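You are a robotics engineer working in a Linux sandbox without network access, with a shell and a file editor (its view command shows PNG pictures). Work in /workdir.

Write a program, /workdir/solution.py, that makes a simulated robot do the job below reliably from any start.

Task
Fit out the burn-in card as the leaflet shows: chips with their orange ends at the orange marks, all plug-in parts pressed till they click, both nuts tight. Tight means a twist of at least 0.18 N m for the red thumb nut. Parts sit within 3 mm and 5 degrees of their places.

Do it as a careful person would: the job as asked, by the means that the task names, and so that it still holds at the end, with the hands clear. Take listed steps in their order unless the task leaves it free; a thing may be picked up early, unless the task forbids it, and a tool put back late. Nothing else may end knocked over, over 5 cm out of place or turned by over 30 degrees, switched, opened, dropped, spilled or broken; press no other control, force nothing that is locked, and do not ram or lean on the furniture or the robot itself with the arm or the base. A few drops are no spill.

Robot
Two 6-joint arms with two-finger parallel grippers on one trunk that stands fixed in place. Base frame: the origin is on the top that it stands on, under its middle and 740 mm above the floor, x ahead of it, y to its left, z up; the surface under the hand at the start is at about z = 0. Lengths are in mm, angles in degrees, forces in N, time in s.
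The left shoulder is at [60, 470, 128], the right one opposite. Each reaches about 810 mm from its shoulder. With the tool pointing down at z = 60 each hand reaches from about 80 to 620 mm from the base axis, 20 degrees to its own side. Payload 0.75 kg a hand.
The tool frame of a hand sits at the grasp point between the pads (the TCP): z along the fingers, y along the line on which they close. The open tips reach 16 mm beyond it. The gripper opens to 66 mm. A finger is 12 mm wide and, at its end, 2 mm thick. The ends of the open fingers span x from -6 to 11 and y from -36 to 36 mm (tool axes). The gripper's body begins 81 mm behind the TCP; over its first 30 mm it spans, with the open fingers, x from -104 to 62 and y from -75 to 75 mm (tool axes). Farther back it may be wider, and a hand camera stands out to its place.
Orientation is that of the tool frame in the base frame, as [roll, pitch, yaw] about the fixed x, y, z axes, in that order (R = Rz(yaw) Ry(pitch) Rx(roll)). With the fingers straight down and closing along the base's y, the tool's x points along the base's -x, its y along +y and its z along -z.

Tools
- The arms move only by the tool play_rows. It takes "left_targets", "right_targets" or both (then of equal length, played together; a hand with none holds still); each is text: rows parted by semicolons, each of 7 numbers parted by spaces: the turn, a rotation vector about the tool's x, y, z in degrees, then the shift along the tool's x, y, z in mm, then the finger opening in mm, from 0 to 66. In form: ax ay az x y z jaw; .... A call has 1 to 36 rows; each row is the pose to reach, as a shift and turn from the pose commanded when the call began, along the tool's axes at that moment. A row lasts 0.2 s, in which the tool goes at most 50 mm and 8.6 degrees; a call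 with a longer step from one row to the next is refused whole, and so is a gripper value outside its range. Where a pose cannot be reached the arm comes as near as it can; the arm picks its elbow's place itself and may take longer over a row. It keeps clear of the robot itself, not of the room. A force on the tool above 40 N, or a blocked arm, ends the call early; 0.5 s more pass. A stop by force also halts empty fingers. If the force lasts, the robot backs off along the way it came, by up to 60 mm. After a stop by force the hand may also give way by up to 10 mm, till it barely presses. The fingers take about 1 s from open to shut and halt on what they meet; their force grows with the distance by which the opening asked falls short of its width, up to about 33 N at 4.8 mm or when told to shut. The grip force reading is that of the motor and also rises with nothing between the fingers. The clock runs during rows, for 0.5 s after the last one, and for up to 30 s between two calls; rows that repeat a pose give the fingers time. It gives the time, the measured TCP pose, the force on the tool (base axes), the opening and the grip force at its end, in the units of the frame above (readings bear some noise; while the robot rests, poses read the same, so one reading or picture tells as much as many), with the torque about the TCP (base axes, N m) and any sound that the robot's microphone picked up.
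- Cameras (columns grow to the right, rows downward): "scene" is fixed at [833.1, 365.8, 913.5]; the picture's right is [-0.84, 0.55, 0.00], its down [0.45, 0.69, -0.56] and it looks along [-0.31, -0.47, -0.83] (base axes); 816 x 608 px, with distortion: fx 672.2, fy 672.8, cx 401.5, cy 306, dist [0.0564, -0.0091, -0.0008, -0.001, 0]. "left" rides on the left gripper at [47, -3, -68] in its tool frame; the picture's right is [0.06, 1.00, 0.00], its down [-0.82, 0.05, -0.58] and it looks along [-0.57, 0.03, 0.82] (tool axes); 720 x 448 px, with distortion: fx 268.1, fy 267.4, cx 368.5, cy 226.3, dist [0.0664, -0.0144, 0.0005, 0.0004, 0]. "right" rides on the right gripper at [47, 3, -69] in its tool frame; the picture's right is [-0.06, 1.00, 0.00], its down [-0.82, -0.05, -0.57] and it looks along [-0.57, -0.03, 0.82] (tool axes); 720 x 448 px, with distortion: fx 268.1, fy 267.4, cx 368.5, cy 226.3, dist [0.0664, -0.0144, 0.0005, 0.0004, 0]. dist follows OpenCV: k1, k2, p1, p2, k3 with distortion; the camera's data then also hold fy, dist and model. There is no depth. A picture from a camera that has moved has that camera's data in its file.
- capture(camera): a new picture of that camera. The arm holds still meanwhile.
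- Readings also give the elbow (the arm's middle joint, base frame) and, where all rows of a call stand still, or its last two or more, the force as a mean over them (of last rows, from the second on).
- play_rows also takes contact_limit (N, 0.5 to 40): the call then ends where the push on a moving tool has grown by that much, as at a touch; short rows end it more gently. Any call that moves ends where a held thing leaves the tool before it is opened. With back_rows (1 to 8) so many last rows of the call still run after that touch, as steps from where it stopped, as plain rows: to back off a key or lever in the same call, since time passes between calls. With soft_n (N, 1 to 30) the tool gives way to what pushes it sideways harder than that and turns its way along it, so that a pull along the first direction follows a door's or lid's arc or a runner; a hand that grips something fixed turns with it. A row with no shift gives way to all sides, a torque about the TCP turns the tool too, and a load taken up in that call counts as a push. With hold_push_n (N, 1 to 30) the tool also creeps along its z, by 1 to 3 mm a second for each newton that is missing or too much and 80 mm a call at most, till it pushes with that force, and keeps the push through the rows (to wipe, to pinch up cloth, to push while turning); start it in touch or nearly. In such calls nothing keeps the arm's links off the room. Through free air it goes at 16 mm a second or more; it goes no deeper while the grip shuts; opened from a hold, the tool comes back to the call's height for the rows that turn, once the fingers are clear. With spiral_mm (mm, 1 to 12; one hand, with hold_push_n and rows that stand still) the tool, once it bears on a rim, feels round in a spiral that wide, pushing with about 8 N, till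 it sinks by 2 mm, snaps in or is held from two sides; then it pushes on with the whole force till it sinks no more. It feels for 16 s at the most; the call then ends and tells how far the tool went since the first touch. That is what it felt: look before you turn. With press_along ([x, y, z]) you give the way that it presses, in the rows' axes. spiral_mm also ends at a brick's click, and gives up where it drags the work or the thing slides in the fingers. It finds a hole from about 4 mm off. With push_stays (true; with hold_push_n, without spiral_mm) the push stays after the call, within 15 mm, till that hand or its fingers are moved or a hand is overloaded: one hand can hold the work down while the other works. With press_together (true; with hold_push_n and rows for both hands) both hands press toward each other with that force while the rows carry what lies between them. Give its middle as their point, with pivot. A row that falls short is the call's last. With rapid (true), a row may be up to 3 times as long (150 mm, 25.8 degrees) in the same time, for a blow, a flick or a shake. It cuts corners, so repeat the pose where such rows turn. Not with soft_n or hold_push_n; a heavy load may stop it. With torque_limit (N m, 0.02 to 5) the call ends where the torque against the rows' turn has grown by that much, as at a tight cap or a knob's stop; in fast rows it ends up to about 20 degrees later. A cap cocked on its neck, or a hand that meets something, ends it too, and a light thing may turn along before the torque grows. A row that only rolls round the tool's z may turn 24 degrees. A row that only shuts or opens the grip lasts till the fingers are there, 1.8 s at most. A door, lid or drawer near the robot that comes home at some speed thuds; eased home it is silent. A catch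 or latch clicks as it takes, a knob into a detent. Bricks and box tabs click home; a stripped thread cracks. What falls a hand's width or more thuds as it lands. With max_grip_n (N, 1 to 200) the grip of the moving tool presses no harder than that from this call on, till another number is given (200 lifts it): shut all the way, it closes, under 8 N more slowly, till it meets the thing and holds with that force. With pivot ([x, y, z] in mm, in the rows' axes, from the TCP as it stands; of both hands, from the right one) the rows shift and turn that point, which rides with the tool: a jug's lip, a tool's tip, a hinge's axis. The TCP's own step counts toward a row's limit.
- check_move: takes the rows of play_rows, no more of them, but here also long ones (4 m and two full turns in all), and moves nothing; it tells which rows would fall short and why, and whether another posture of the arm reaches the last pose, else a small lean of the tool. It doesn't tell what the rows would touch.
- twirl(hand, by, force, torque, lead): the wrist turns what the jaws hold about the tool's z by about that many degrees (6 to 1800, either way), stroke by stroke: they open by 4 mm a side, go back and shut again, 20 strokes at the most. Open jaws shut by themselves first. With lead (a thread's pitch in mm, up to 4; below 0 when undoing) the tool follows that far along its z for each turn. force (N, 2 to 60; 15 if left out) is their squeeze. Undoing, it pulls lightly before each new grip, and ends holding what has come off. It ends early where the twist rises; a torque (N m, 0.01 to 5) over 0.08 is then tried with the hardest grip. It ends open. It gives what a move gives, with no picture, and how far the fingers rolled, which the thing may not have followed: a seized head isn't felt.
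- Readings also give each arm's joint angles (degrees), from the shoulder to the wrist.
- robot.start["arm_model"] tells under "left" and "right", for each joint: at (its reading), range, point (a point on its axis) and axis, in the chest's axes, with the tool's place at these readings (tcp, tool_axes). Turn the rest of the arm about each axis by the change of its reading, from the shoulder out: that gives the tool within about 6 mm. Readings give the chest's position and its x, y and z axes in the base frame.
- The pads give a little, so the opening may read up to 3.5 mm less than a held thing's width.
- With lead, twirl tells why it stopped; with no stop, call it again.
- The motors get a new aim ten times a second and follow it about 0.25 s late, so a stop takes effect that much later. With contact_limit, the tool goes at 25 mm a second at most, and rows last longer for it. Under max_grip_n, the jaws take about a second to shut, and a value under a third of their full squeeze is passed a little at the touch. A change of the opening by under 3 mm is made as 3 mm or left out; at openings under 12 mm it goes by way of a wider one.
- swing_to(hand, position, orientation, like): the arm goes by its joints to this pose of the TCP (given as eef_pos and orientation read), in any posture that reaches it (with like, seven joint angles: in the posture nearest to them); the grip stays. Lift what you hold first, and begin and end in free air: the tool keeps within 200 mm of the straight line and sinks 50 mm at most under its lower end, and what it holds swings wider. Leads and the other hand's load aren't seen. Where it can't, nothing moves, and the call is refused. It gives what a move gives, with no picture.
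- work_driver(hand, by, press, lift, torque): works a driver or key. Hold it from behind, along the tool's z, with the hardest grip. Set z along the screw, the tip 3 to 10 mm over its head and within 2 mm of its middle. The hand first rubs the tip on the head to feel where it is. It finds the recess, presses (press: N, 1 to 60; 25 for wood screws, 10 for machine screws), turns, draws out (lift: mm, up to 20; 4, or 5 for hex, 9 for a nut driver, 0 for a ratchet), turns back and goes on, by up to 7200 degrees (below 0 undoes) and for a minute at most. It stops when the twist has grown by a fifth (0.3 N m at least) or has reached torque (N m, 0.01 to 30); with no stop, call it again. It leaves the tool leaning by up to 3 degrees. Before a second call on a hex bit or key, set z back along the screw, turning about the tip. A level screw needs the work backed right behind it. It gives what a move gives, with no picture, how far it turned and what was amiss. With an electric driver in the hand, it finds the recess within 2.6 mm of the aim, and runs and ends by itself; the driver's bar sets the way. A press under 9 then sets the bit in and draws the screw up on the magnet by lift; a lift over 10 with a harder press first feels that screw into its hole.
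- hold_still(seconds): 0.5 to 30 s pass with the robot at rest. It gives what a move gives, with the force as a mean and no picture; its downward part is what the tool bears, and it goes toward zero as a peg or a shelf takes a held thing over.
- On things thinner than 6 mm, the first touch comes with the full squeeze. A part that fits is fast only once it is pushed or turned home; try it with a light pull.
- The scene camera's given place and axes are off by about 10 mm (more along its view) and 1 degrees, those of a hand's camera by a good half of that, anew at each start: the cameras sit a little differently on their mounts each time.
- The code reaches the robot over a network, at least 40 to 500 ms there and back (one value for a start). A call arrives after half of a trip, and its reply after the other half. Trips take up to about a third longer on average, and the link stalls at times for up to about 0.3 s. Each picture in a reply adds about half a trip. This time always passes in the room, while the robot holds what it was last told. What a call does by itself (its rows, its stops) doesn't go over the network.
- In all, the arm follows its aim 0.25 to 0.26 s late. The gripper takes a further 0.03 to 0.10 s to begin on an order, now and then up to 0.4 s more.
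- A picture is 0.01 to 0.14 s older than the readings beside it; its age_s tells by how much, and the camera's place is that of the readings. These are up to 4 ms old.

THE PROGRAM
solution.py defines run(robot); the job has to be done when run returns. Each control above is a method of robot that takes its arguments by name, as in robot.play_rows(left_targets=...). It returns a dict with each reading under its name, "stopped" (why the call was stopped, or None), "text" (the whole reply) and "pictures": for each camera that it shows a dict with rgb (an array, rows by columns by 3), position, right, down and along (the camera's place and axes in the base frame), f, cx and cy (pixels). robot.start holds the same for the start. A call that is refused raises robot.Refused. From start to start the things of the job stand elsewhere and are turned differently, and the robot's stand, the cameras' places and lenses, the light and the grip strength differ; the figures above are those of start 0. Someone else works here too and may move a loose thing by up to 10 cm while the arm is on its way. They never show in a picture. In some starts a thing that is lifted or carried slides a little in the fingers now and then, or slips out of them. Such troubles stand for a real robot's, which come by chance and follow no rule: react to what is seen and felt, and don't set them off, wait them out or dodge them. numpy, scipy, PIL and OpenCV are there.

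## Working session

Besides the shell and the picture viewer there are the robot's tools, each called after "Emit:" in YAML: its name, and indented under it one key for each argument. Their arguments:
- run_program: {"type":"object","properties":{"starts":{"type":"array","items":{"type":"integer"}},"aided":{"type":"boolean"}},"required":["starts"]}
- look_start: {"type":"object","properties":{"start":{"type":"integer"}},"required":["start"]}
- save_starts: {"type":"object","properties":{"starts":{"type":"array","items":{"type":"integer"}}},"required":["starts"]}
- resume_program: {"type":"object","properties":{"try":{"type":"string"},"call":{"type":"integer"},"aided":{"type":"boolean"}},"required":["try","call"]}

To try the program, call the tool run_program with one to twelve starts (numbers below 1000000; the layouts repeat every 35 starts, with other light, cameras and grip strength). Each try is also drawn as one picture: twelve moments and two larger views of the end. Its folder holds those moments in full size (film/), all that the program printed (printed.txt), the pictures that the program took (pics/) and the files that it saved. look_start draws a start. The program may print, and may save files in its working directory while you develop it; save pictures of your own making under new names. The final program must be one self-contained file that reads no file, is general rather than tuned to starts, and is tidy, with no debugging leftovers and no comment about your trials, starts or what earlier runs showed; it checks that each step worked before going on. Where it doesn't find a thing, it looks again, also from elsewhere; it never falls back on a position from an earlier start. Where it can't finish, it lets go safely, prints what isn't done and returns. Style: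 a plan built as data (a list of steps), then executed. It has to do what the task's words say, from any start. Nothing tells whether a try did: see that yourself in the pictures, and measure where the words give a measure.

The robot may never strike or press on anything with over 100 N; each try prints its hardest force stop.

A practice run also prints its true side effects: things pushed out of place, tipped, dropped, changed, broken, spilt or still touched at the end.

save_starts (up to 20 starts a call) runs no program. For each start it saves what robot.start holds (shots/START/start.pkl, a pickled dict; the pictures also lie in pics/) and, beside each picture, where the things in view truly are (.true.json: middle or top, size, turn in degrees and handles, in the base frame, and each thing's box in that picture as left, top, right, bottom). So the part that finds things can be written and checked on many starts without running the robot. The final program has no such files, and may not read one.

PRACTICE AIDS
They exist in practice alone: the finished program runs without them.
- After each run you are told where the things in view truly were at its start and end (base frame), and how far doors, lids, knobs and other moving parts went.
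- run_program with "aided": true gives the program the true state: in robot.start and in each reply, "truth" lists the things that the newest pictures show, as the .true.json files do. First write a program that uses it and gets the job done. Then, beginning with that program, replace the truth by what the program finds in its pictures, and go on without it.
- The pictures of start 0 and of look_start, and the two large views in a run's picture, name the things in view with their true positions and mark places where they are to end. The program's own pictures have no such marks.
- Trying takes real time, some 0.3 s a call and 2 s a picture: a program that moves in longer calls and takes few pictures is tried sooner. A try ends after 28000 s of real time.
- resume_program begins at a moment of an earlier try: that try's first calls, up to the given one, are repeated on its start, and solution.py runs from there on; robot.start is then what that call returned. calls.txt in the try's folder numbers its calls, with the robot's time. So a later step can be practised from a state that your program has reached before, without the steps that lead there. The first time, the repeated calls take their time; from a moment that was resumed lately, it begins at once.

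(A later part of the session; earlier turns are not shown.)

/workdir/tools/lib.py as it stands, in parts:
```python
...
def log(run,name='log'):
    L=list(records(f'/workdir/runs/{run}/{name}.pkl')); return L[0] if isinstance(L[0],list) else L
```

View /workdir/view/a.png

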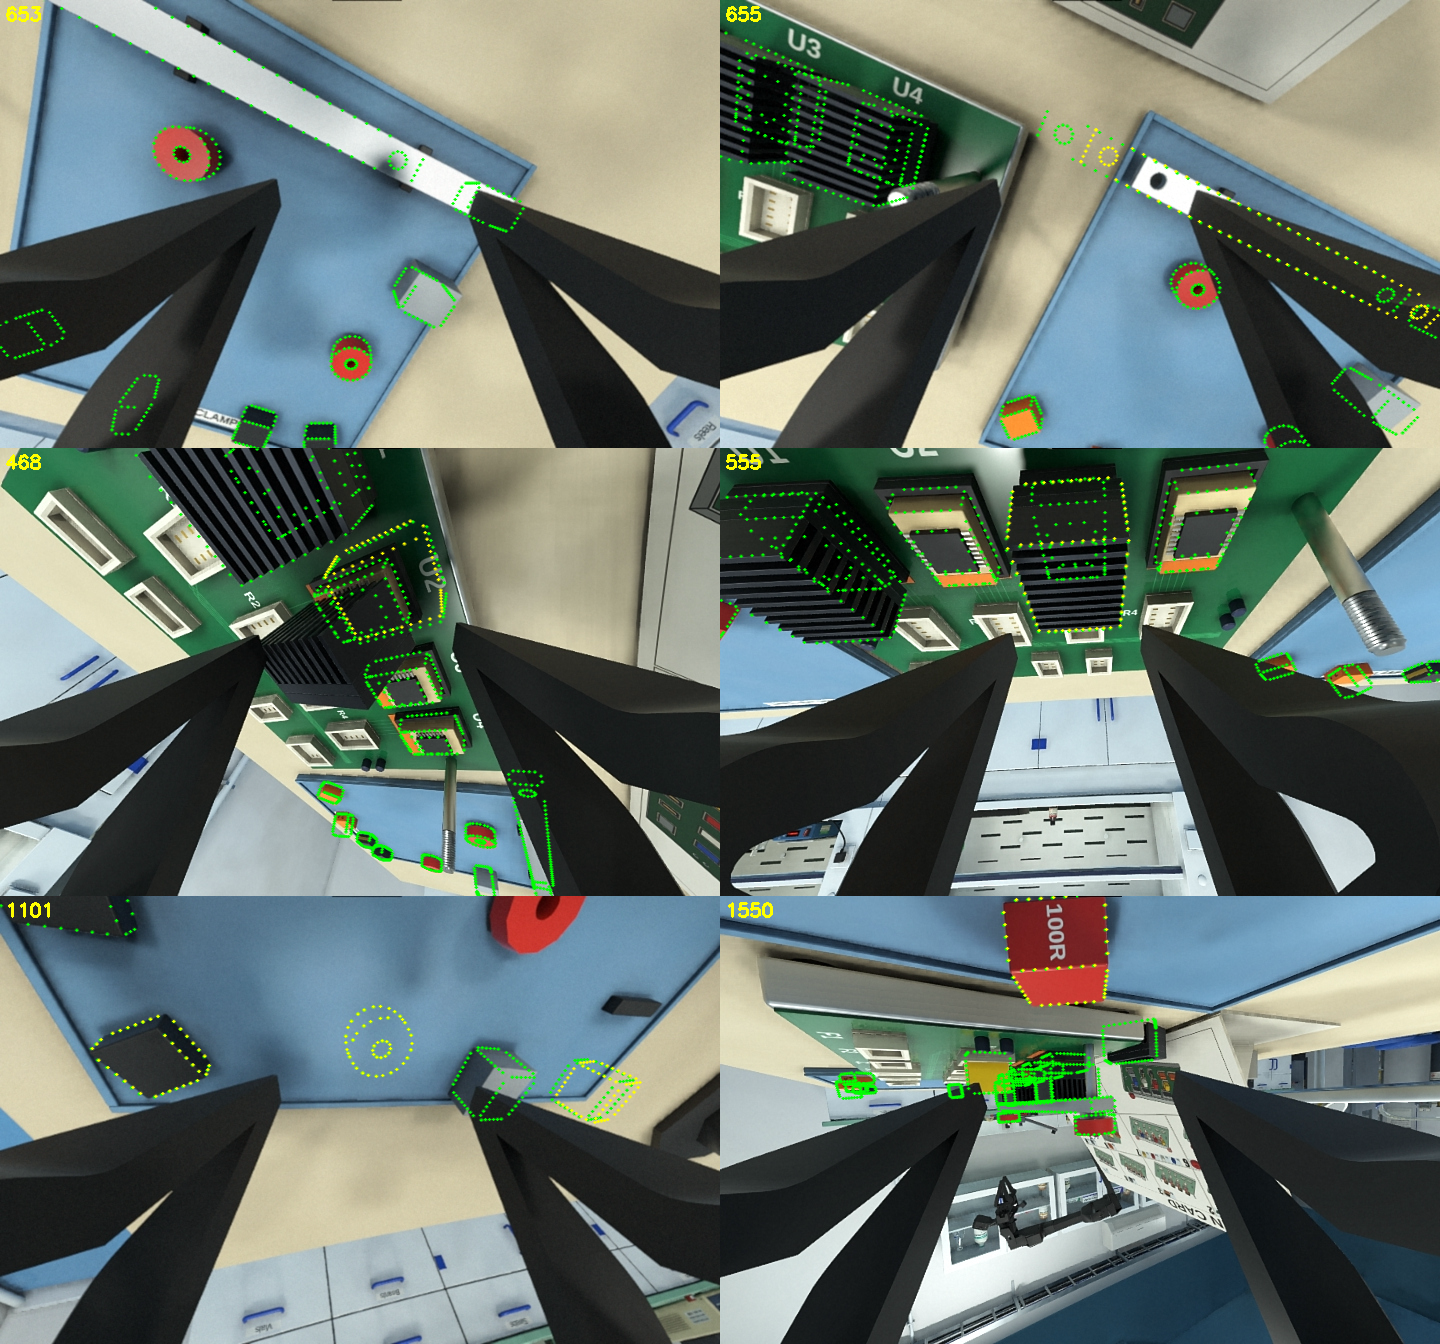

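```bash
cd /workdir/tools; python3 pv.py 021_start2 312,314,317,435,606,1506 6 80 1.5; cp ../view/a.png ../view/b.png; python3 hv.py 021_start2 337,359,428 3 280 80 460 280 2;  awk '$1>=310 && $1<=340' ../runs/021_start2/trace.txt | cut -c1-150; python3 - <<'E'
from lib import *
for d in log('021_start2'):
    if d.get('tag')=='view' and d['n'] in (312,435,606): print(d['n'],[(t['centre'],t['tilt'],t['yaw'],t['foot_top_z']) for t in d['truth'] if 'sink' in t['name']])
a=cv2.imread('/workdir/view/a.png'); b=cv2.imread('/workdir/view/b.png'); W=max(a.shape[1],b.shape[1])
cv2.imwrite('/workdir/view/a.png',np.vstack([np.pad(x,((0,0),(0,W-x.shape[1]),(0,0))) for x in (b,a)]))
E
awk '$1>=1195 && $1<=1204 || $1>=1360 && $1<=1400 || $1>=690 && $1<=702' ../runs/021_start5/trace.txt | grep -v "STOP\|TEXT"| cut -c1-150
```

```text
312 heat sink [ 446.01 -154.84   22.89] [ 0.04  0.03  0.1  -0.34 -0.21 -0.1 ] [(43, 56), (38, 57)] 0.9
314 heat sink [ 444.37 -155.23   21.07] [-0.7   1.26  1.95  0.    0.14  1.88] [(33, 56), (34, 56)] 0.5
316 heat sink [ 444.18 -155.49   20.56] [-0.3   2.37  2.56  0.03  0.09  0.83] [(28, 40), (21, 40)] 0.67
435 heat sink [387.95 -30.03  15.94] [-0.01 -0.02 -0.03 -0.05  0.06 -0.02] [(44, 59), (43, 59)] 0.63
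606 heat sink [ 326.17 -100.21   13.66] [-0.12 -1.73 -1.33 -0.27  0.01 -0.07] [(80, 86), (80, 86)] 0.82
1506 yellow load module [456.72 -82.46  41.58] [ 0.02  0.01 -0.02  0.02 -0.01 -0.03] [(31, 43), (28, 43)] 1.0
337 [-0.26  0.2  -0.06  0.17 -0.56  0.26] [-6.75  0.21 -4.16 -0.37  1.16  0.5 ] [(26, 40), (30, 40)] [([368.0, -48.0, 72.0], 89, [53.0, 91.0])] [393.99 -31.3   75.81]
359 [-0.07  0.25 -0.14  0.01 -0.64  0.07] [  0.12   0.06  -1.99  -0.22 -14.78   0.03] [(31, 40), (32, 58)] [([371.0, -48.0, 58.0], 90, [39.0, 77.0])] [396.97 -31.43  60.98]
428 [ 0.24  0.23 -0.21 -0.75 -1.08  0.53] [-8.6   0.77 11.8   0.39  0.26 -0.22] [(30, 58), (42, 58)] [([370.0, -45.0, 59.0], 95, [39.0, 79.0])] [396.92 -29.15  57.82]
310 580s == heat sink at the top of U2
312 583s   label kind=heat sink sharpness=[0. 0.] contrast=[0. 0.]
314 586s   label kind=heat sink sharpness=[2.1 0. ] contrast=[14.  0.]
314 586s move heat sink [ 444.2 -155.5   20.6] z [-0.   0.4  0.9] right w44 [-0.  0.  2.] 7>30 c0.9 final
333 619s   note what=pick error=[ 0.5  0.3  0.7  0.1 -0.3  0.2] depth=19.3
337 625s   hold [-0.3  0.2 -0.1  0.2 -0.6  0.3] [-6.8  0.2 -4.2 -0.4  1.2  0.5] [(26, 40), (30, 40)]
337 625s   card [ 0.3  0.3  0.4  0.  -0.   0. ] 104 119
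312 [([417.0, -408.0, 22.0], 0, 138.0, [8.0, 36.0]), ([418.0, -171.0, 22.0], 66, -90.0, [0.0, 44.0]), ([609.0, -253.0, 21.0], 19, -85.0, [0.0, 42.0]), ([369.0, -96.0, 48.0], 0, 90.0, [34.0, 62.0])]
435 [([417.0, -408.0, 22.0], 0, 138.0, [8.0, 36.0]), ([369.0, -43.0, 58.0], 90, -40.0, [40.0, 76.0]), ([609.0, -253.0, 21.0], 19, -85.0, [0.0, 42.0]), ([369.0, -96.0, 48.0], 0, 90.0, [34.0, 62.0])]
606 [([417.0, -408.0, 22.0], 0, 138.0, [8.0, 36.0]), ([301.0, -113.0, 14.0], 180, -45.0, [0.0, 28.0]), ([370.0, 5.0, 48.0], 0, -90.0, [34.0, 62.0]), ([369.0, -96.0, 48.0], 0, 90.0, [34.0, 62.0])]
693 1288s   line hop=(-1, 0.9) error=[-0.1 -0.2  0.1 -0.3 -0.7 -0.2]
696 1294s   touch below=8.5 error=[ 1.3  0.8 -8.5  0.6 -0.6 -0.3]
697 1294s   hold [ 0.4  0.1  0.2  0.1 -0.6 -0.1] [ -0.1  -0.   -1.    0.2 -12.2  -0.3] [(23, 36), (26, 36)]
697 1294s   touch below=8.5 corner=8.1 error=[ 1.3  0.8 -8.5  0.6 -0.6 -0.3] clicked=False
699 1299s   note what=laid left=3.1 error=[ 1.6 -0.9  2.8  0.6 -0.7 -0.5]
701 1303s MISHAP the left arm was stopped: stopped in row 6 (left hand): the force on the tool passed its limit at 40 N (the readings are from after t
701 1303s == recover
1197 2245s   hold [ 0.   0.2  0.5 -0.   0.3  0. ] [ 1.3  0.2  0.7 -0.2 11.2  0.2] [(23, 28), (33, 38)]
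1203 2257s   down error=[ 3.  -0.5  8.1  0.9  0.1  0.6] left=8.2
1203 2257s MISHAP something lies where the white load module was to be set down
1203 2257s == recover
1362 2565s   label kind=fuse holder sharpness=[0.9 0.9 0.9 0.8] contrast=[8. 1. 1. 0.]
1362 2565s move fuse holder [538.7   4.8   6.3] z [-0.2 -1.  -0. ] NONE
1365 2576s   label kind=fuse holder sharpness=[0.  1.1 0.  0.6] contrast=[0. 0. 0. 1.]
1367 2581s MISHAP a part is not where it was
1367 2581s == recover
1370 2589s == fuse holder at F1
1372 2592s move fuse holder [539.4   3.2   6.3] z [-0.2 -1.  -0. ] NONE
1374 2596s   label kind=fuse holder sharpness=[1.2 0.  0.5 0. ] contrast=[0. 0. 7. 0.]
1376 2603s MISHAP a part is not where it was
1376 2603s == recover
1379 2610s == fuse holder at F1
1381 2614s move fuse holder [540.5   4.4   6.3] z [-0.2 -1.  -0. ] NONE
1383 2617s   label kind=fuse holder sharpness=[0.  1.1 0.  0.5] contrast=[0. 1. 0. 1.]
1385 2623s MISHAP a part is not where it was
1385 2623s == recover
1388 2630s == fuse holder at F2
1392 2641s move fuse holder [539.5   3.6   6.3] z [-0.2 -1.   0. ] NONE
1394 2644s   label kind=fuse holder sharpness=[0.  1.1 0.  0.5] contrast=[0. 1. 0. 1.]
1396 2650s MISHAP a part is not where it was
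1396 2650s == recover
1399 2657s == fuse holder at F2
```

View /workdir/view/a.png

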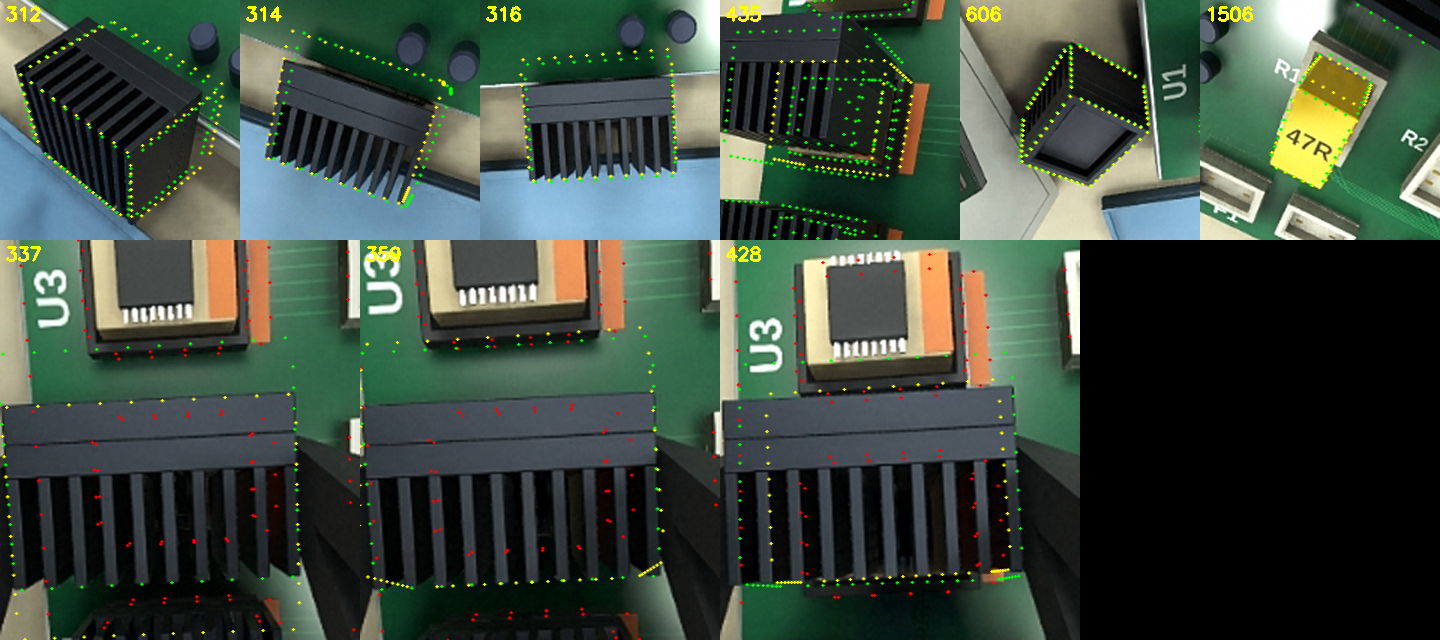

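```bash
cd /workdir; wc -l src/*.py dev/*.py tools/*.py; cat src/00_head.py src/10_geom.py src/20_kin.py src/30_view.py
```

```text
    20 src/00_head.py
    87 src/10_geom.py
    51 src/20_kin.py
   203 src/30_view.py
    48 src/40_card.py
   131 src/42_parts.py
    66 src/45_hand.py
    61 src/50_calibration.py
    52 src/55_space.py
   269 src/60_arm.py
   140 src/65_room.py
   162 src/68_finding.py
   132 src/70_planner.py
   189 src/80_bench.py
   148 src/82_looking.py
   184 src/85_handling.py
   130 src/87_fitting.py
    96 src/88_nuts.py
   109 src/90_plan.py
    33 dev/e1.py
    14 dev/e2.py
    13 dev/e3.py
    18 dev/e4.py
    21 dev/full.py
    63 dev/n1.py
    81 dev/spy.py
    30 dev/survey.py
    73 tools/ba.py
    17 tools/ba2.py
    11 tools/bar.py
    35 tools/base0.py
    18 tools/base1.py
    36 tools/cal.py
    21 tools/cal2.py
    24 tools/cal3.py
    17 tools/cal8.py
     9 tools/cl.py
    23 tools/det.py
     8 tools/ed.py
    24 tools/fing.py
    45 tools/fing2.py
    26 tools/fr.py
    11 tools/gain.py
    26 tools/geo.py
    22 tools/goals.py
    29 tools/grip.py
    19 tools/hb.py
    18 tools/hb2.py
     8 tools/holds.py
    17 tools/hv.py
    15 tools/ih.py
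     8 tools/ih2.py
    55 tools/k.py
    20 tools/kin0.py
    32 tools/lab.py
    27 tools/lab2.py
    12 tools/lab3.py
    17 tools/lagfit.py
    31 tools/lib.py
    16 tools/lint.py
     5 tools/m.py
    34 tools/mf.py
    16 tools/ov.py
     9 tools/ov2.py
    10 tools/ov3.py
     9 tools/ov4.py
    30 tools/plan0.py
    16 tools/plan1.py
    20 tools/pv.py
     5 tools/rec.py
    19 tools/st.py
    14 tools/t.py
    10 tools/t2.py
    23 tools/t3.py
     9 tools/tab.py
     9 tools/tr.py
    12 tools/vw.py
  3571 total
"""Fits out the burn-in card: chips, heat sinks, clamp bar, thumb nuts and plug-in parts.

The card's known shape calibrates the arms and the cameras. Parts are found by colour and
measured by fitting boxes to their edges. A planner chooses hands and grasps, and turns or
passes on a part by way of the table where one grasp will not do.

Lengths are in mm, angles in degrees, and poses are 4 x 4 matrices in the base frame.
"""
import collections
import contextlib
import copy
import functools
import itertools
from dataclasses import dataclass, field

import cv2
import numpy as np
from scipy.optimize import least_squares
from scipy.spatial.transform import Rotation


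# ---------------------------------------------------------------- geometry

X, Y, Z = np.eye(3)
CORNERS = np.array(list(itertools.product((-.5, .5), repeat=3)))


def unit(v):
    return v / np.maximum(np.linalg.norm(v, axis=-1, keepdims=True), 1e-12)


def shift(x, y=None, z=None):
    """Pose(s) of a pure translation, from a vector or from three numbers."""
    v = np.asarray(x if y is None else (x, y, z), float)
    pose = np.zeros(v.shape[:-1] + (4, 4)) + np.eye(4)
    pose[..., :3, 3] = v
    return pose


def turn(axis, angle):
    """Pose(s) of a turn about axis 0, 1 or 2."""
    a = np.radians(np.asarray(angle, float))
    i, j = (axis + 1) % 3, (axis + 2) % 3
    pose = np.zeros(a.shape + (4, 4)) + np.eye(4)
    pose[..., i, i] = pose[..., j, j] = np.cos(a)
    pose[..., j, i] = np.sin(a)
    pose[..., i, j] = -np.sin(a)
    return pose


def twist(v):
    """Pose(s) from a shift and a rotation vector, six numbers each."""
    v = np.asarray(v, float)
    pose = shift(v[..., :3])
    pose[..., :3, :3] = Rotation.from_rotvec(v[..., 3:], degrees=True).as_matrix()
    return pose


def untwist(pose):
    turned = Rotation.from_matrix(pose[..., :3, :3]).as_rotvec(degrees=True)
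    return np.concatenate([pose[..., :3, 3], turned], -1)


def frame(x, y, z, origin=(0, 0, 0)):
    pose = shift(origin)
    pose[:3, :3] = Rotation.from_matrix(np.column_stack([x, y, z])).as_matrix()
    return pose


def inv(pose):
    out = np.zeros(pose.shape) + np.eye(4)
    out[..., :3, :3] = np.swapaxes(pose[..., :3, :3], -1, -2)
    out[..., :3, 3] = -(out[..., :3, :3] @ pose[..., :3, 3:])[..., 0]
    return out


def carry(pose, points):
    """Points moved by one pose, or by each pose of a stack."""
    points = np.asarray(points, float)
    if pose.ndim == 2:
        return points @ pose[:3, :3].T + pose[:3, 3]
    return points @ np.swapaxes(pose[..., :3, :3], -1, -2) + pose[..., None, :3, 3]


def nudge(pose, v):
    """The pose shifted, and turned about its own origin, along the base axes."""
    out = twist(v) @ shift(-pose[:3, 3]) @ pose
    out[..., :3, 3] += pose[:3, 3]
    return out


def offset(pose, other):
    """The nudge that brings a pose to the other one."""
    v = untwist(other @ inv(pose))
    v[..., :3] = other[..., :3, 3] - pose[..., :3, 3]
    return v


def apart(pose, other):
    """Distance and angle between two poses."""
    v = offset(pose, other)
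    return np.linalg.norm(v[..., :3], axis=-1), np.linalg.norm(v[..., 3:], axis=-1)


def heading(v):
    return np.degrees(np.arctan2(v[..., 1], v[..., 0]))


# ---------------------------------------------------------------- kinematics

JOINT_AXES = (2, 1, 1, 2, 1, 2)
LINKS = shift([(0, 0, 0), (59.55, 0, 300), (0, 0, 200), (0, 0, 100), (0, 0, 0), (0, 0, 199.75)])
JOINT_LOW = np.array([-100, -40, 19, -150, 8, -170.])
JOINT_HIGH = np.array([100, 68, 160, 150, 122, 170.])


def joint_frames(shoulder, q):
    """The frame of each joint after its turn, and last that of the tool."""
    pose, frames = shift(shoulder), []
    for k, axis in enumerate(JOINT_AXES):
        frames.append(pose @ turn(axis, q[..., k]))
        pose = frames[-1] @ LINKS[k]
    return frames + [pose]


def forward(shoulder, q):
    return joint_frames(shoulder, q)[-1]


def inverse(shoulder, tool):
    """Joint angles (elbow up, wrist unflipped) for tool pose(s); NaN where out of reach."""
    wrist = (tool @ inv(LINKS[5]))[..., :3, 3] - shoulder
    upper, fore = np.linalg.norm(LINKS[1, :3, 3]), LINKS[2, 2, 3] + LINKS[3, 2, 3]
    crook = np.arctan2(LINKS[1, 0, 3], LINKS[1, 2, 3])
    span = np.linalg.norm(wrist, axis=-1)
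    with np.errstate(invalid="ignore"):
        lift = np.arccos((upper ** 2 + span ** 2 - fore ** 2) / (2 * upper * span))
        bend = np.arccos((span ** 2 - upper ** 2 - fore ** 2) / (2 * upper * fore))
    q = [heading(wrist), np.degrees(np.arccos(wrist[..., 2] / span) - lift - crook), np.degrees(bend + crook)]
    rest = inv(turn(2, q[0]) @ turn(1, q[1] + q[2])) @ tool
    q += [heading(rest[..., :3, 2]), np.degrees(np.arccos(np.clip(rest[..., 2, 2], -1, 1))),
          np.degrees(np.arctan2(rest[..., 2, 1], -rest[..., 2, 0]))]
    return np.stack(q, -1)


def within_limits(q, margin=0.):
    return ((q >= JOINT_LOW + margin) & (q <= JOINT_HIGH - margin)).all(-1)


def jacobian(shoulder, q):
    """The tool's nudge for one degree of each joint, as columns."""
    return offset(forward(shoulder, q), forward(shoulder, q + .01 * np.eye(6))).T / .01


def joints_near(shoulder, q, tool):
    """Refines coarse joint angles by the finer reading of the tool's pose."""
    slopes = jacobian(shoulder, q)
    return q + slopes.T @ np.linalg.solve(slopes @ slopes.T + .05 * np.eye(6), offset(forward(shoulder, q), tool))

# ---------------------------------------------------------------- pictures and edges


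def ramp(value, low, high):
    return np.clip((value - low) / (high - low), 0, 1)


def colour_maps(rgb):
    """How much each pixel looks like each colour, from 0 to 100. The beige table sets the white balance."""
    logs = np.log(rgb + 8)
    u, v = logs[..., 0] - logs[..., 1], logs[..., 2] - logs[..., 1]
    table = (np.abs(u - .02) < .08) & (np.abs(v + .13) < .08) & (rgb[..., 1] > 130)
    if table.sum() > 5000:
        u, v = u - np.median(u[table]) + .02, v - np.median(v[table]) - .13
    hue, strength, light = np.degrees(np.arctan2(v, u)), np.hypot(u, v), rgb.max(2)
    bluish = (v + .13 - u + .02) / .63  # 0 on the table, 1 on a tray
    plain = ramp(np.abs(u + v + .08), .2, .12) * ramp(bluish, .1, .2) * ramp(bluish, .8, .62)
    dark = cv2.morphologyEx(ramp(light, 90, 55) * ramp(strength, .65, .45), cv2.MORPH_CLOSE, np.ones((5, 5)))
    maps = {"red": ramp(strength, .2, .45) * ramp(np.abs(hue), 36, 24),
            "orange": ramp(strength, .35, .6) * ramp(np.abs(hue + 54), 22, 15),
            "yellow": ramp(strength, .3, .55) * ramp(np.abs(hue + 87), 19, 12),
            "blue": ramp(v, .32, .48) * ramp(v + .5 * u, .14, .24) * ramp(u, 0, -.15),
            "drab": np.maximum(dark, plain),
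            "table": ramp(np.hypot(u - .02, v + .13), .11, .07) * ramp(light, 90, 120),
            "dark": ramp(light, 130, 90),
            "chip": np.maximum(ramp(bluish, .8, .5) * ramp(u, -.25, -.15), dark)}
    return {name: (100 * value).astype(np.uint8) for name, value in maps.items()}


class View:
    """A picture with its lens and the best known pose of its camera."""

    def __init__(self, picture):
        self.rgb = np.ascontiguousarray(picture["rgb"][..., :3])
        self.smooth = cv2.GaussianBlur(self.rgb.astype(np.float32), (0, 0), .7)
        self.free = np.ones(self.rgb.shape[:2], np.uint8)
        self.pose = frame(picture["right"], picture["down"], picture["along"], picture["position"])
        self.focal = np.array([picture["f"], picture.get("fy", picture["f"])], float)
        self.centre = np.array([picture["cx"], picture["cy"]], float)
        self.dist = np.array(picture.get("dist", np.zeros(5)), float)
        self.q = self.opening = None  # of the arm that carries the camera
        self.colours = {}

    @property
    def eye(self):
        return self.pose[:3, 3]

    def project(self, points):
        """Pixels of points; those far outside the field of view stay outside the picture."""
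        local = carry(inv(self.pose), points)
        plane = local[..., :2] / np.maximum(local[..., 2:], 1e-3)
        x, y = plane[..., 0], plane[..., 1]
        k1, k2, p1, p2, k3 = self.dist
        r2 = np.minimum(x * x + y * y, 3.)
        x, y = np.clip(x, -1.7, 1.7), np.clip(y, -1.7, 1.7)
        skew = np.stack([2 * p1 * x * y + p2 * (r2 + 2 * x * x), p1 * (r2 + 2 * y * y) + 2 * p2 * x * y], -1)
        bent = plane * (1 + r2 * (k1 + r2 * (k2 + r2 * k3)))[..., None] + skew
        return np.clip(bent * self.focal + self.centre, -2e4, 2e4)

    def rays(self, pixels):
        plane = (np.asarray(pixels, float) - self.centre) / self.focal
        plane = cv2.undistortPoints(plane.reshape(-1, 1, 2), np.eye(3), self.dist).reshape(plane.shape)
        return np.concatenate([plane, np.ones(plane.shape[:-1] + (1,))], -1) @ self.pose[:3, :3].T

    def at_height(self, pixels, z):
        rays = self.rays(pixels)
        return self.eye + rays * ((z - self.eye[2]) / np.minimum(rays[..., 2:], -1e-3))

    def sample(self, pixels, image=None, nearest=False):
        image = self.smooth if image is None else image
        grid = np.asarray(pixels, np.float32)
        flat = grid.reshape(-1, grid.shape[-2] if grid.ndim > 1 else 1, 2)
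        out = cv2.remap(image, flat, None, cv2.INTER_NEAREST if nearest else cv2.INTER_LINEAR)
        return out.reshape(grid.shape[:-1] + image.shape[2:])

    def shows(self, points):
        return self.sample(self.project(points), self.free, nearest=True) > 0

    def unmasked(self, pose):
        view = copy.copy(self)
        view.pose, view.free = pose, np.ones_like(self.free)
        return view

    def without(self, solids):
        """The same picture with the pixels of these solids left out."""
        view = copy.copy(self)
        view.free = self.free.copy()
        for solid in solids:
            if carry(inv(self.pose), solid)[:, 2].min() > 5:
                cv2.fillConvexPoly(view.free, self.outline(solid), 0, shift=4)
        return view

    def likeness(self, colour):
        if not self.colours:
            self.colours.update(colour_maps(self.smooth))
        return self.colours[colour]

    def tinted(self, colour):
        """The same picture in grey, bright where it has that colour."""
        view = copy.copy(self)
        view.smooth = cv2.cvtColor(self.likeness(colour), cv2.COLOR_GRAY2RGB).astype(np.float32)
        return view

    def outline(self, points):
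        """Convex outline of points, in sixteenths of a pixel."""
        return cv2.convexHull(np.round(self.project(points) * 16).astype(np.int32))


@dataclass
class Edges:
    """Points on a model's edges. Where `tint` is set, that mix of colours falls towards `outward`."""
    points: np.ndarray
    along: np.ndarray
    outward: np.ndarray
    tint: np.ndarray

    @staticmethod
    def line(start, end, outward, count, tint=(0, 0, 0), trim=.85):
        start, end = np.asarray(start, float), np.asarray(end, float)
        steps = .5 + trim * ((np.arange(count) + .5) / count - .5)
        rows = [np.tile(np.asarray(v, float), (count, 1)) for v in (unit(end - start), outward, tint)]
        return Edges(start + steps[:, None] * (end - start), *rows)

    @staticmethod
    def join(pieces):
        return Edges(*(np.concatenate(c) for c in zip(*((e.points, e.along, e.outward, e.tint) for e in pieces))))

    def moved(self, pose):
        spin = pose[:3, :3].T
        return Edges(carry(pose, self.points), self.along @ spin, self.outward @ spin, self.tint)

    def only(self, keep):
        return Edges(self.points[keep], self.along[keep], self.outward[keep], self.tint[keep])


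def seek_edges(view, edges, radius):
    """Searches across each edge point. Gives image normals, offsets in pixels, strengths and visibility."""
    pixels = view.project(edges.points)
    along = unit(view.project(edges.points + .3 * edges.along) - pixels)
    normal = along[:, ::-1] * (-1, 1)
    normal *= np.where(((view.project(edges.points + .3 * edges.outward) - pixels) * normal).sum(1) < 0, -1, 1)[:, None]
    steps = np.arange(-radius - 1, radius + 1.01, .5)
    across = pixels[:, None] + normal[:, None] * steps[:, None]
    profile = sum(view.sample(across + k * along[:, None]) for k in (-1.5, 0, 1.5)) / 3
    free = view.sample(across, view.free, nearest=True) > 0
    fall = profile[:, :-2] - profile[:, 2:]
    response = np.where(edges.tint.any(1)[:, None], (fall * edges.tint[:, None]).sum(2), np.linalg.norm(fall, axis=2))
    before, peak, after = response[:, :-2], response[:, 1:-1], response[:, 2:]
    steps = steps[2:-2]
    score = np.where((peak >= before) & (peak >= after) & free[:, :-4] & free[:, 4:], peak, 0)
    best = np.arange(len(pixels)), (score * np.exp(-.5 * (steps / radius) ** 2)).argmax(1)
    curve = np.minimum(before[best] - 2 * peak[best] + after[best], -1e-6)
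    found = steps[best[1]] + np.clip(.25 * (before[best] - after[best]) / curve, -.5, .5)
    middle = len(steps) // 2 + 2
    return normal, found, score[best], free[:, middle - 2:middle + 3].all(1)


@dataclass
class Fit:
    pose: np.ndarray
    information: np.ndarray
    hits: int
    seen: int

    @property
    def share(self):
        return self.hits / max(self.seen, 1)


def fit_edges(views, model, pose, spread, radii, least=3., prior=None):
    """Fits the pose of a model, given as model(eye) -> Edges in its own frame, to pictures.

    `spread` tells how far each of the six nudges from `prior` (the start, if left out) is likely to go.
    """
    prior = pose if prior is None else prior
    stiffness = np.diag(1 / np.asarray(spread, float) ** 2) if np.ndim(spread) == 1 else np.linalg.inv(spread)
    information, hits, seen = np.zeros((6, 6)), 0, 0
    for radius in radii:
        rows, gaps, seen = [np.zeros((0, 6))], [np.zeros(0)], 0
        for view in views:
            edges = model(carry(inv(pose), view.eye)).moved(pose)
            edges = edges.only(view.shows(edges.points)) if len(edges.points) else edges
            if not len(edges.points):
                continue
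            normal, found, strength, visible = seek_edges(view, edges, radius)
            good = visible & (strength > least)
            points = edges.points[good]
            slope = view.project(points[:, None] + .05 * np.eye(3)) - view.project(points)[:, None]
            slope = (slope * normal[good][:, None]).sum(2) / .05
            rows.append(np.hstack([slope, np.radians(np.cross(points - pose[:3, 3], slope))]))
            gaps.append(found[good])
            seen += visible.sum()
        rows, gaps = np.vstack(rows), np.concatenate(gaps)
        strayed, step, noise = offset(prior, pose), np.zeros(6), max(.5, radius / 4)
        for _ in range(5):
            weights = 1 / (noise ** 2 + (gaps - rows @ step) ** 2)
            information = rows.T @ (rows * weights[:, None])
            step = np.linalg.solve(information + stiffness, rows.T @ (weights * gaps) - stiffness @ strayed)
        pose = nudge(pose, step)
        hits = int((np.abs(gaps - rows @ step) < .8).sum())
    return Fit(pose, information, hits, int(seen))
```

```bash
cd /workdir; cat src/40_card.py src/42_parts.py src/45_hand.py
```

```text
# ---------------------------------------------------------------- the card

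BOARD_Z = 23.6
BOARD_SIZE = (185., 264.5)
CARD_SIZE = (190., 270., BOARD_Z)
STUD_TOP = 92.
STUDS = {"S1": (-55., -118.), "S2": (-55., 118.)}
CHANNELS = (-75., -25., 25., 75.)
# Sockets by name: middle (x, y), outer size (x, y) and height, in the card's frame.
SOCKETS = {
    **{f"U{k + 1}": (-55., y, 42., 34., 5.7) for k, y in enumerate(CHANNELS)},
    **{f"R{k + 1}": (8., y, 36., 26., 8.6) for k, y in enumerate(CHANNELS)},
    "F1": (64., -100., 21., 32., 8.6), "F2": (64., -58., 21., 32., 8.6),
    "J1": (64., -8., 32., 21., 8.6), "J2": (64., 34., 32., 21., 8.6),
    "K1": (64., 94., 30., 38., 8.6),
}
WHITE, BLACK, ORANGE, GREEN = (.5, 0, .5), (0, -1, 0), (1, -.5, -.5), (-1, 1, 0)


def rectangle(x, y, z, length, width, counts, tint):
    """The four sides of a level rectangle, each as (outward, middle, edges)."""
    for outward, count in zip((X, -X, Y, -Y), counts):
        middle = np.array([x, y, z]) + outward * (length / 2, width / 2, 0)
        half = np.cross(Z, outward) * (length / 2, width / 2, 0)
        yield outward, middle, Edges.line(middle - half, middle + half, outward, count, tint)


def card_outline():
    """All edges of the card, and for each point on which side of its wall the eye has to be (0: any)."""
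    pieces = []
    for name, (x, y, length, width, height) in SOCKETS.items():
        black = name.startswith("U")
        top = rectangle(x, y, BOARD_Z + height, length, width, [4] * 4, BLACK if black else WHITE)
        pieces += [(e, -1 if black else 0) for _, _, e in top]
        if black:
            pieces += [(e, 1) for _, _, e in rectangle(x, y, BOARD_Z, length, width, [4] * 4, BLACK)]
            pieces += [(e, 0) for _, _, e in rectangle(-30.3, y, BOARD_Z, 5.5, 30.5, [3, 0, 1, 1], ORANGE)]
    pieces += [(e, 0) for _, _, e in rectangle(0, 0, BOARD_Z, *BOARD_SIZE, [24, 24, 18, 18], GREEN)]
    return Edges.join([e for e, _ in pieces]), np.concatenate([np.full(len(e.points), s) for e, s in pieces])


CARD_EDGES, CARD_EDGE_SIDES = card_outline()


def card_edges(eye):
    return CARD_EDGES.only(CARD_EDGE_SIDES * ((eye - CARD_EDGES.points) * CARD_EDGES.outward).sum(1) >= 0)



# ---------------------------------------------------------------- the parts

TURNS = np.array([frame(x, y, np.cross(x, y)) for x, y in itertools.product(np.vstack([np.eye(3), -np.eye(3)]), repeat=2)
                  if x @ y == 0])


def block(pose, size):
    return carry(pose, CORNERS * size)


@dataclass(eq=False)
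class Kind:
    """A kind of part: a prism about its z, which points up once it is fitted."""
    name: str
    colour: str
    size: tuple
    count: int
    sides: int = 4
    bevel: float = .35
    marks: tuple = ()  # level patches: x, y, z, length, width, colour
    holes: tuple = ()  # through holes along z: x, diameter
    hub: float = 0.  # how far a collar stands out below
    fins: int = 0  # plates across x, whose tips are all there is of the top
    label: tuple = None  # what tells the top from the other faces: length, width, and its ink
    shade: float = None  # tells drab kinds apart: the log of their brightness against the ground
    halves: int = 2  # in how many turns about z it fits its place
    flips: bool = False  # whether it also fits upside down
    closings: tuple = (0, 1, 2)  # the axes along which fingers can close on it

    def __post_init__(self):
        self.size = np.array(self.size, float)
        angles = np.arange(self.sides) * 360 / self.sides
        normals = carry(turn(2, angles), [X])[:, 0]
        ring = carry(turn(2, angles + 180 / self.sides), [X])[:, 0] / np.cos(np.pi / self.sides)
        tops, feet = ((ring + way * Z) * (self.size - self.bevel) / 2 for way in (1, -1))
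        self.corners = np.vstack([tops, feet])
        lines = [line for k in range(self.sides) for line in (
            (tops[k - 1], tops[k], Z, normals[k]), (feet[k - 1], feet[k], -Z, normals[k]),
            (feet[k], tops[k], normals[k], normals[(k + 1) % self.sides]))]
        counts = [int(np.clip(np.linalg.norm(b - a) / 3.5, 2, 30)) for a, b, _, _ in lines]
        combs = [self.fins > 0 and m[2] > .5 and abs(n[1]) > .5 for _, _, m, n in lines]
        counts = np.where(combs, self.fins, counts)
        self.rims = Edges.join([Edges.line(a, b, m + n, count, trim=1.06 if comb else .85)
                                for (a, b, m, n), count, comb in zip(lines, counts, combs)])
        self.rim_faces = np.repeat([line[2:] for line in lines], counts, 0)
        self.details = [edges for x, y, z, length, width, _ in self.marks
                        for _, _, edges in rectangle(x, y, z, length, width, [3] * 4, (0, 0, 0))]
        ring = carry(turn(2, np.arange(0, 360, 30)), [X])[:, 0]
        self.details += [Edges((x, 0, self.size[2] / 2) + diameter / 2 * ring, np.cross(Z, ring), ring, 0 * ring)
                         for x, diameter in self.holes]
        # Turns that leave the outline nearly as it is, and those after which the part fits its place just as well.
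        self.lookalikes = TURNS[np.abs(np.abs(TURNS[:, :3, :3]) @ self.size - self.size).max(1) < 2.5]
        self.equals = turn(2, np.arange(self.halves) * 360 / self.halves)
        if self.flips:
            self.equals = np.vstack([self.equals, self.equals @ turn(0, 180)])

    def facing(self, eyes):
        """For each rim point, the cosines under which its two faces are seen."""
        return (unit(eyes[..., None, :] - self.rims.points)[..., None, :] * self.rim_faces).sum(-1)

    def silhouette(self, eye):
        facing = self.facing(eye)
        edges = self.rims.only(facing.prod(1) < 0)
        edges.tint = np.full_like(edges.tint, 1 / 3)
        return edges

    def edges(self, eye, details=True):
        facing = self.facing(eye)
        creases = (facing.min(1) > .25) & (np.abs((self.rim_faces[:, 0] * self.rim_faces[:, 1]).sum(1)) < .1)
        seen = [self.rims.only((facing.prod(1) < 0) | creases)]
        return Edges.join(seen + [e for e in self.details if details and unit(eye - e.points[0])[2] > .3])

    def rests(self):
        """The distinct ways to lie on a level top, as turns."""
        ways = []
        for way in TURNS:
            twins = self.equals if self.colour == "chip" else self.lookalikes
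            if not any(np.allclose((way @ twin)[2, :3], old[2, :3]) for twin in twins for old in ways):
                ways.append(way)
        return np.array(ways)

    @property
    def squat(self):
        """Whether it lies best the way that it is fitted."""
        return self.size[2] < self.size[:2].min()

    @property
    def foot(self):
        return -self.size[2] / 2 - self.hub

    def solid(self, pose):
        patches = [(0, 0, self.foot, *self.size[:2] / 2)] + [mark[:5] for mark in self.marks]
        patches = [block(pose @ shift(x, y, z), (length, width, 0)) for x, y, z, length, width in patches]
        return np.concatenate([carry(pose, self.corners), *patches], -2)

    def set_on(self, poses, height):
        """The poses, raised or lowered till the part's lowest point is at that height."""
        return shift((height - self.solid(poses)[..., 2].min(-1))[..., None] * Z) @ poses


# Inks: the colours that they add, and a window (across, along; in half millimetres) that their strokes never fill.
DARK_INK, PALE_INK = ((-.6, -.4, 0), (3, 15)), ((.5, .5, 0), (3, 15))
GOLD, FIN_TIPS = ((.5, .5, -1), (15, 3)), ((.2, .2, 0), (15, 15))
CHIP = Kind("chip", "chip", (34, 25.5, 12.6), 4, bevel=0, halves=1,
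            marks=((-2.27, 0, 8.5, 18.1, 18.1, "dark"), (13.65, 0, 6.3, 6.7, 25.5, "orange")))
SINK = Kind("heat sink", "drab", (44, 35.8, 28.4), 4, bevel=0, fins=10, label=(36, 26, FIN_TIPS), shade=-1.3)
BAR = Kind("clamp bar", "drab", (262, 20, 10), 1, bevel=0, holes=((-118, 10), (118, 10)), shade=.15, flips=True, closings=(1,))
NUT = Kind("thumb nut", "red", (29, 29, 12), 2, sides=12, bevel=0, holes=((0, 8.5),), hub=4., halves=12, closings=(0,))
YELLOW_LOAD = Kind("yellow load module", "yellow", (28, 18, 28), 1, label=(5, 12, DARK_INK))
RED_LOAD = Kind("red load module", "red", (28, 18, 28), 1, label=(5, 12, PALE_INK))
WHITE_LOAD = Kind("white load module", "drab", (28, 18, 28), 1, label=(5, 12, DARK_INK), shade=.22)
BLUE_LOAD = Kind("blue load module", "blue", (28, 18, 28), 1, label=(5, 12, PALE_INK))
FUSE = Kind("fuse holder", "orange", (24, 13, 26), 2, label=(15, 6, DARK_INK))
RELAY = Kind("relay", "drab", (30, 22, 30), 1, label=(20, 7, DARK_INK), shade=-.12)
PLUG = Kind("shorting plug", "drab", (24, 13, 26), 2, label=(17, 4, GOLD), shade=-1.)
KINDS = [BAR, CHIP, SINK, NUT, YELLOW_LOAD, RED_LOAD, WHITE_LOAD, BLUE_LOAD, FUSE, RELAY, PLUG]


@dataclass(eq=False)
class Part:
    """A part that has been found. Till it is `oriented`, any lookalike of its pose may be the true one."""
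    kind: Kind
    pose: np.ndarray
    oriented: bool = False
    site: str = None  # where on the card it has been fitted
    strokes: int = 0  # by which a nut has been turned down

    def solid(self):
        return self.kind.solid(self.pose)


# ---------------------------------------------------------------- the hand

OPEN = 66.
TIP = np.array([3.4, 0, 16.5])
# Each finger as its camera sees it, y counted outward from the pad: knuckle, tip (three corners), inner rim.
FINGER_OUTLINES = {
    -1: np.array([(15.9, 18.9, -22), (8., 2.4, 16.5), (8., -.2, 16.5), (-1.5, -.3, 16.5), (-20.1, 4.9, -35)]),
    1: np.array([(16.5, 18.5, -22), (8.5, 1.4, 16.9), (8.5, .3, 16.9), (-1.2, .1, 16.3), (-19.8, 5.4, -35)]),
}
# Sections through a finger: z, least and greatest x, thickness.
FINGER_SECTIONS = ((16.5, -1.5, 8.3, 2.3), (11, -3.5, 9.5, 5), (5.5, -5.5, 10.5, 7.5), (0, -7, 11.5, 10),
                   (-8, -10.5, 13, 13), (-16, -14, 15, 16.5), (-25, -18, 17, 20), (-35, -22, 20, 24),
                   (-47, -27, 25, 29), (-60, -30, 28, 29))
HAND_BODY = np.array(
    [(x, y, z) for x, z in ((-40, -105), (-40, -76), (-17, -76), (6, -76), (28, -76), (28, -105))
     for y in np.linspace(-77, 77, 8)]
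    + [(x, y, z) for x, z in ((42, -68), (59, -73), (60, -96)) for y in (-12, 12)]
    + [(x, y, z) for x, z in ((-60, -105), (-80, -98), (-96, -89), (-107, -106), (-118, -124)) for y in (-22, 0, 22)])
# The line of sight that runs just clear of the fingertips, as a frame whose z points along it.
SIGHT = shift(47, 0, -68) @ turn(1, -18)


def finger_outline(side, opening):
    return (FINGER_OUTLINES[side] + (0, opening / 2, 0)) * (1, side, 1)


def finger_edges(opening):
    pieces, dark = [], (-.33,) * 3
    for side in (-1, 1):
        knuckle, outer, inner, lower, rim = finger_outline(side, opening)
        pieces += [Edges.line(outer, knuckle, (1, side, 1), 14, dark, .9),
                   Edges.line(inner, lower, (0, -side, .5), 5, dark, .7),
                   Edges.line(lower, rim, (-.5, -side, 0), 14, dark, .9)]
    return Edges.join(pieces)


def mask_fingers(view, tool, opening, margin):
    """Marks the pixels that the hand itself takes up."""
    view.free[:4] = 0
    for side in (-1, 1):
        pixels = view.project(carry(tool, finger_outline(side, opening)))
        below = pixels[-1] + 600 * unit(pixels[-1] - pixels[-2])
        beside = pixels[0] + (600 * side, -10)
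        shape = np.round(np.vstack([beside, pixels, below, (beside[0], below[1])])).astype(np.int32)
        cv2.fillPoly(view.free, [shape], 0)
        cv2.polylines(view.free, [shape], True, 0, 2 * margin)


def finger_points(opening, shut=None):
    """Points on the room that the fingers sweep between an opening and a narrower one."""
    inner = (opening if shut is None else shut) / 2
    points = []
    for z, low, high, thickness in FINGER_SECTIONS:
        outer = opening / 2 + thickness
        points += [(x, outer, z) for x in np.linspace(low, high, 2 + int((high - low) / 12))]
        points += [(x, y, z) for x in (low, high) for y in (inner, (inner + outer) / 2)]
    return np.vstack([points, np.array(points) * (1, -1, 1)])


def link_points(frames):
    """Points along the middle of the upper arm, the forearm and the wrist."""
    return np.concatenate([carry(frames[1], [(0, 0, 130), (0, 0, 190), (0, 0, 250), (0, 0, 300)]),
                           carry(frames[2], [(0, 0, z) for z in (0, 60, 120, 180, 240, 300)]),
                           carry(frames[-1], [(0, 0, -165), (0, 0, -130)])], -2)
```

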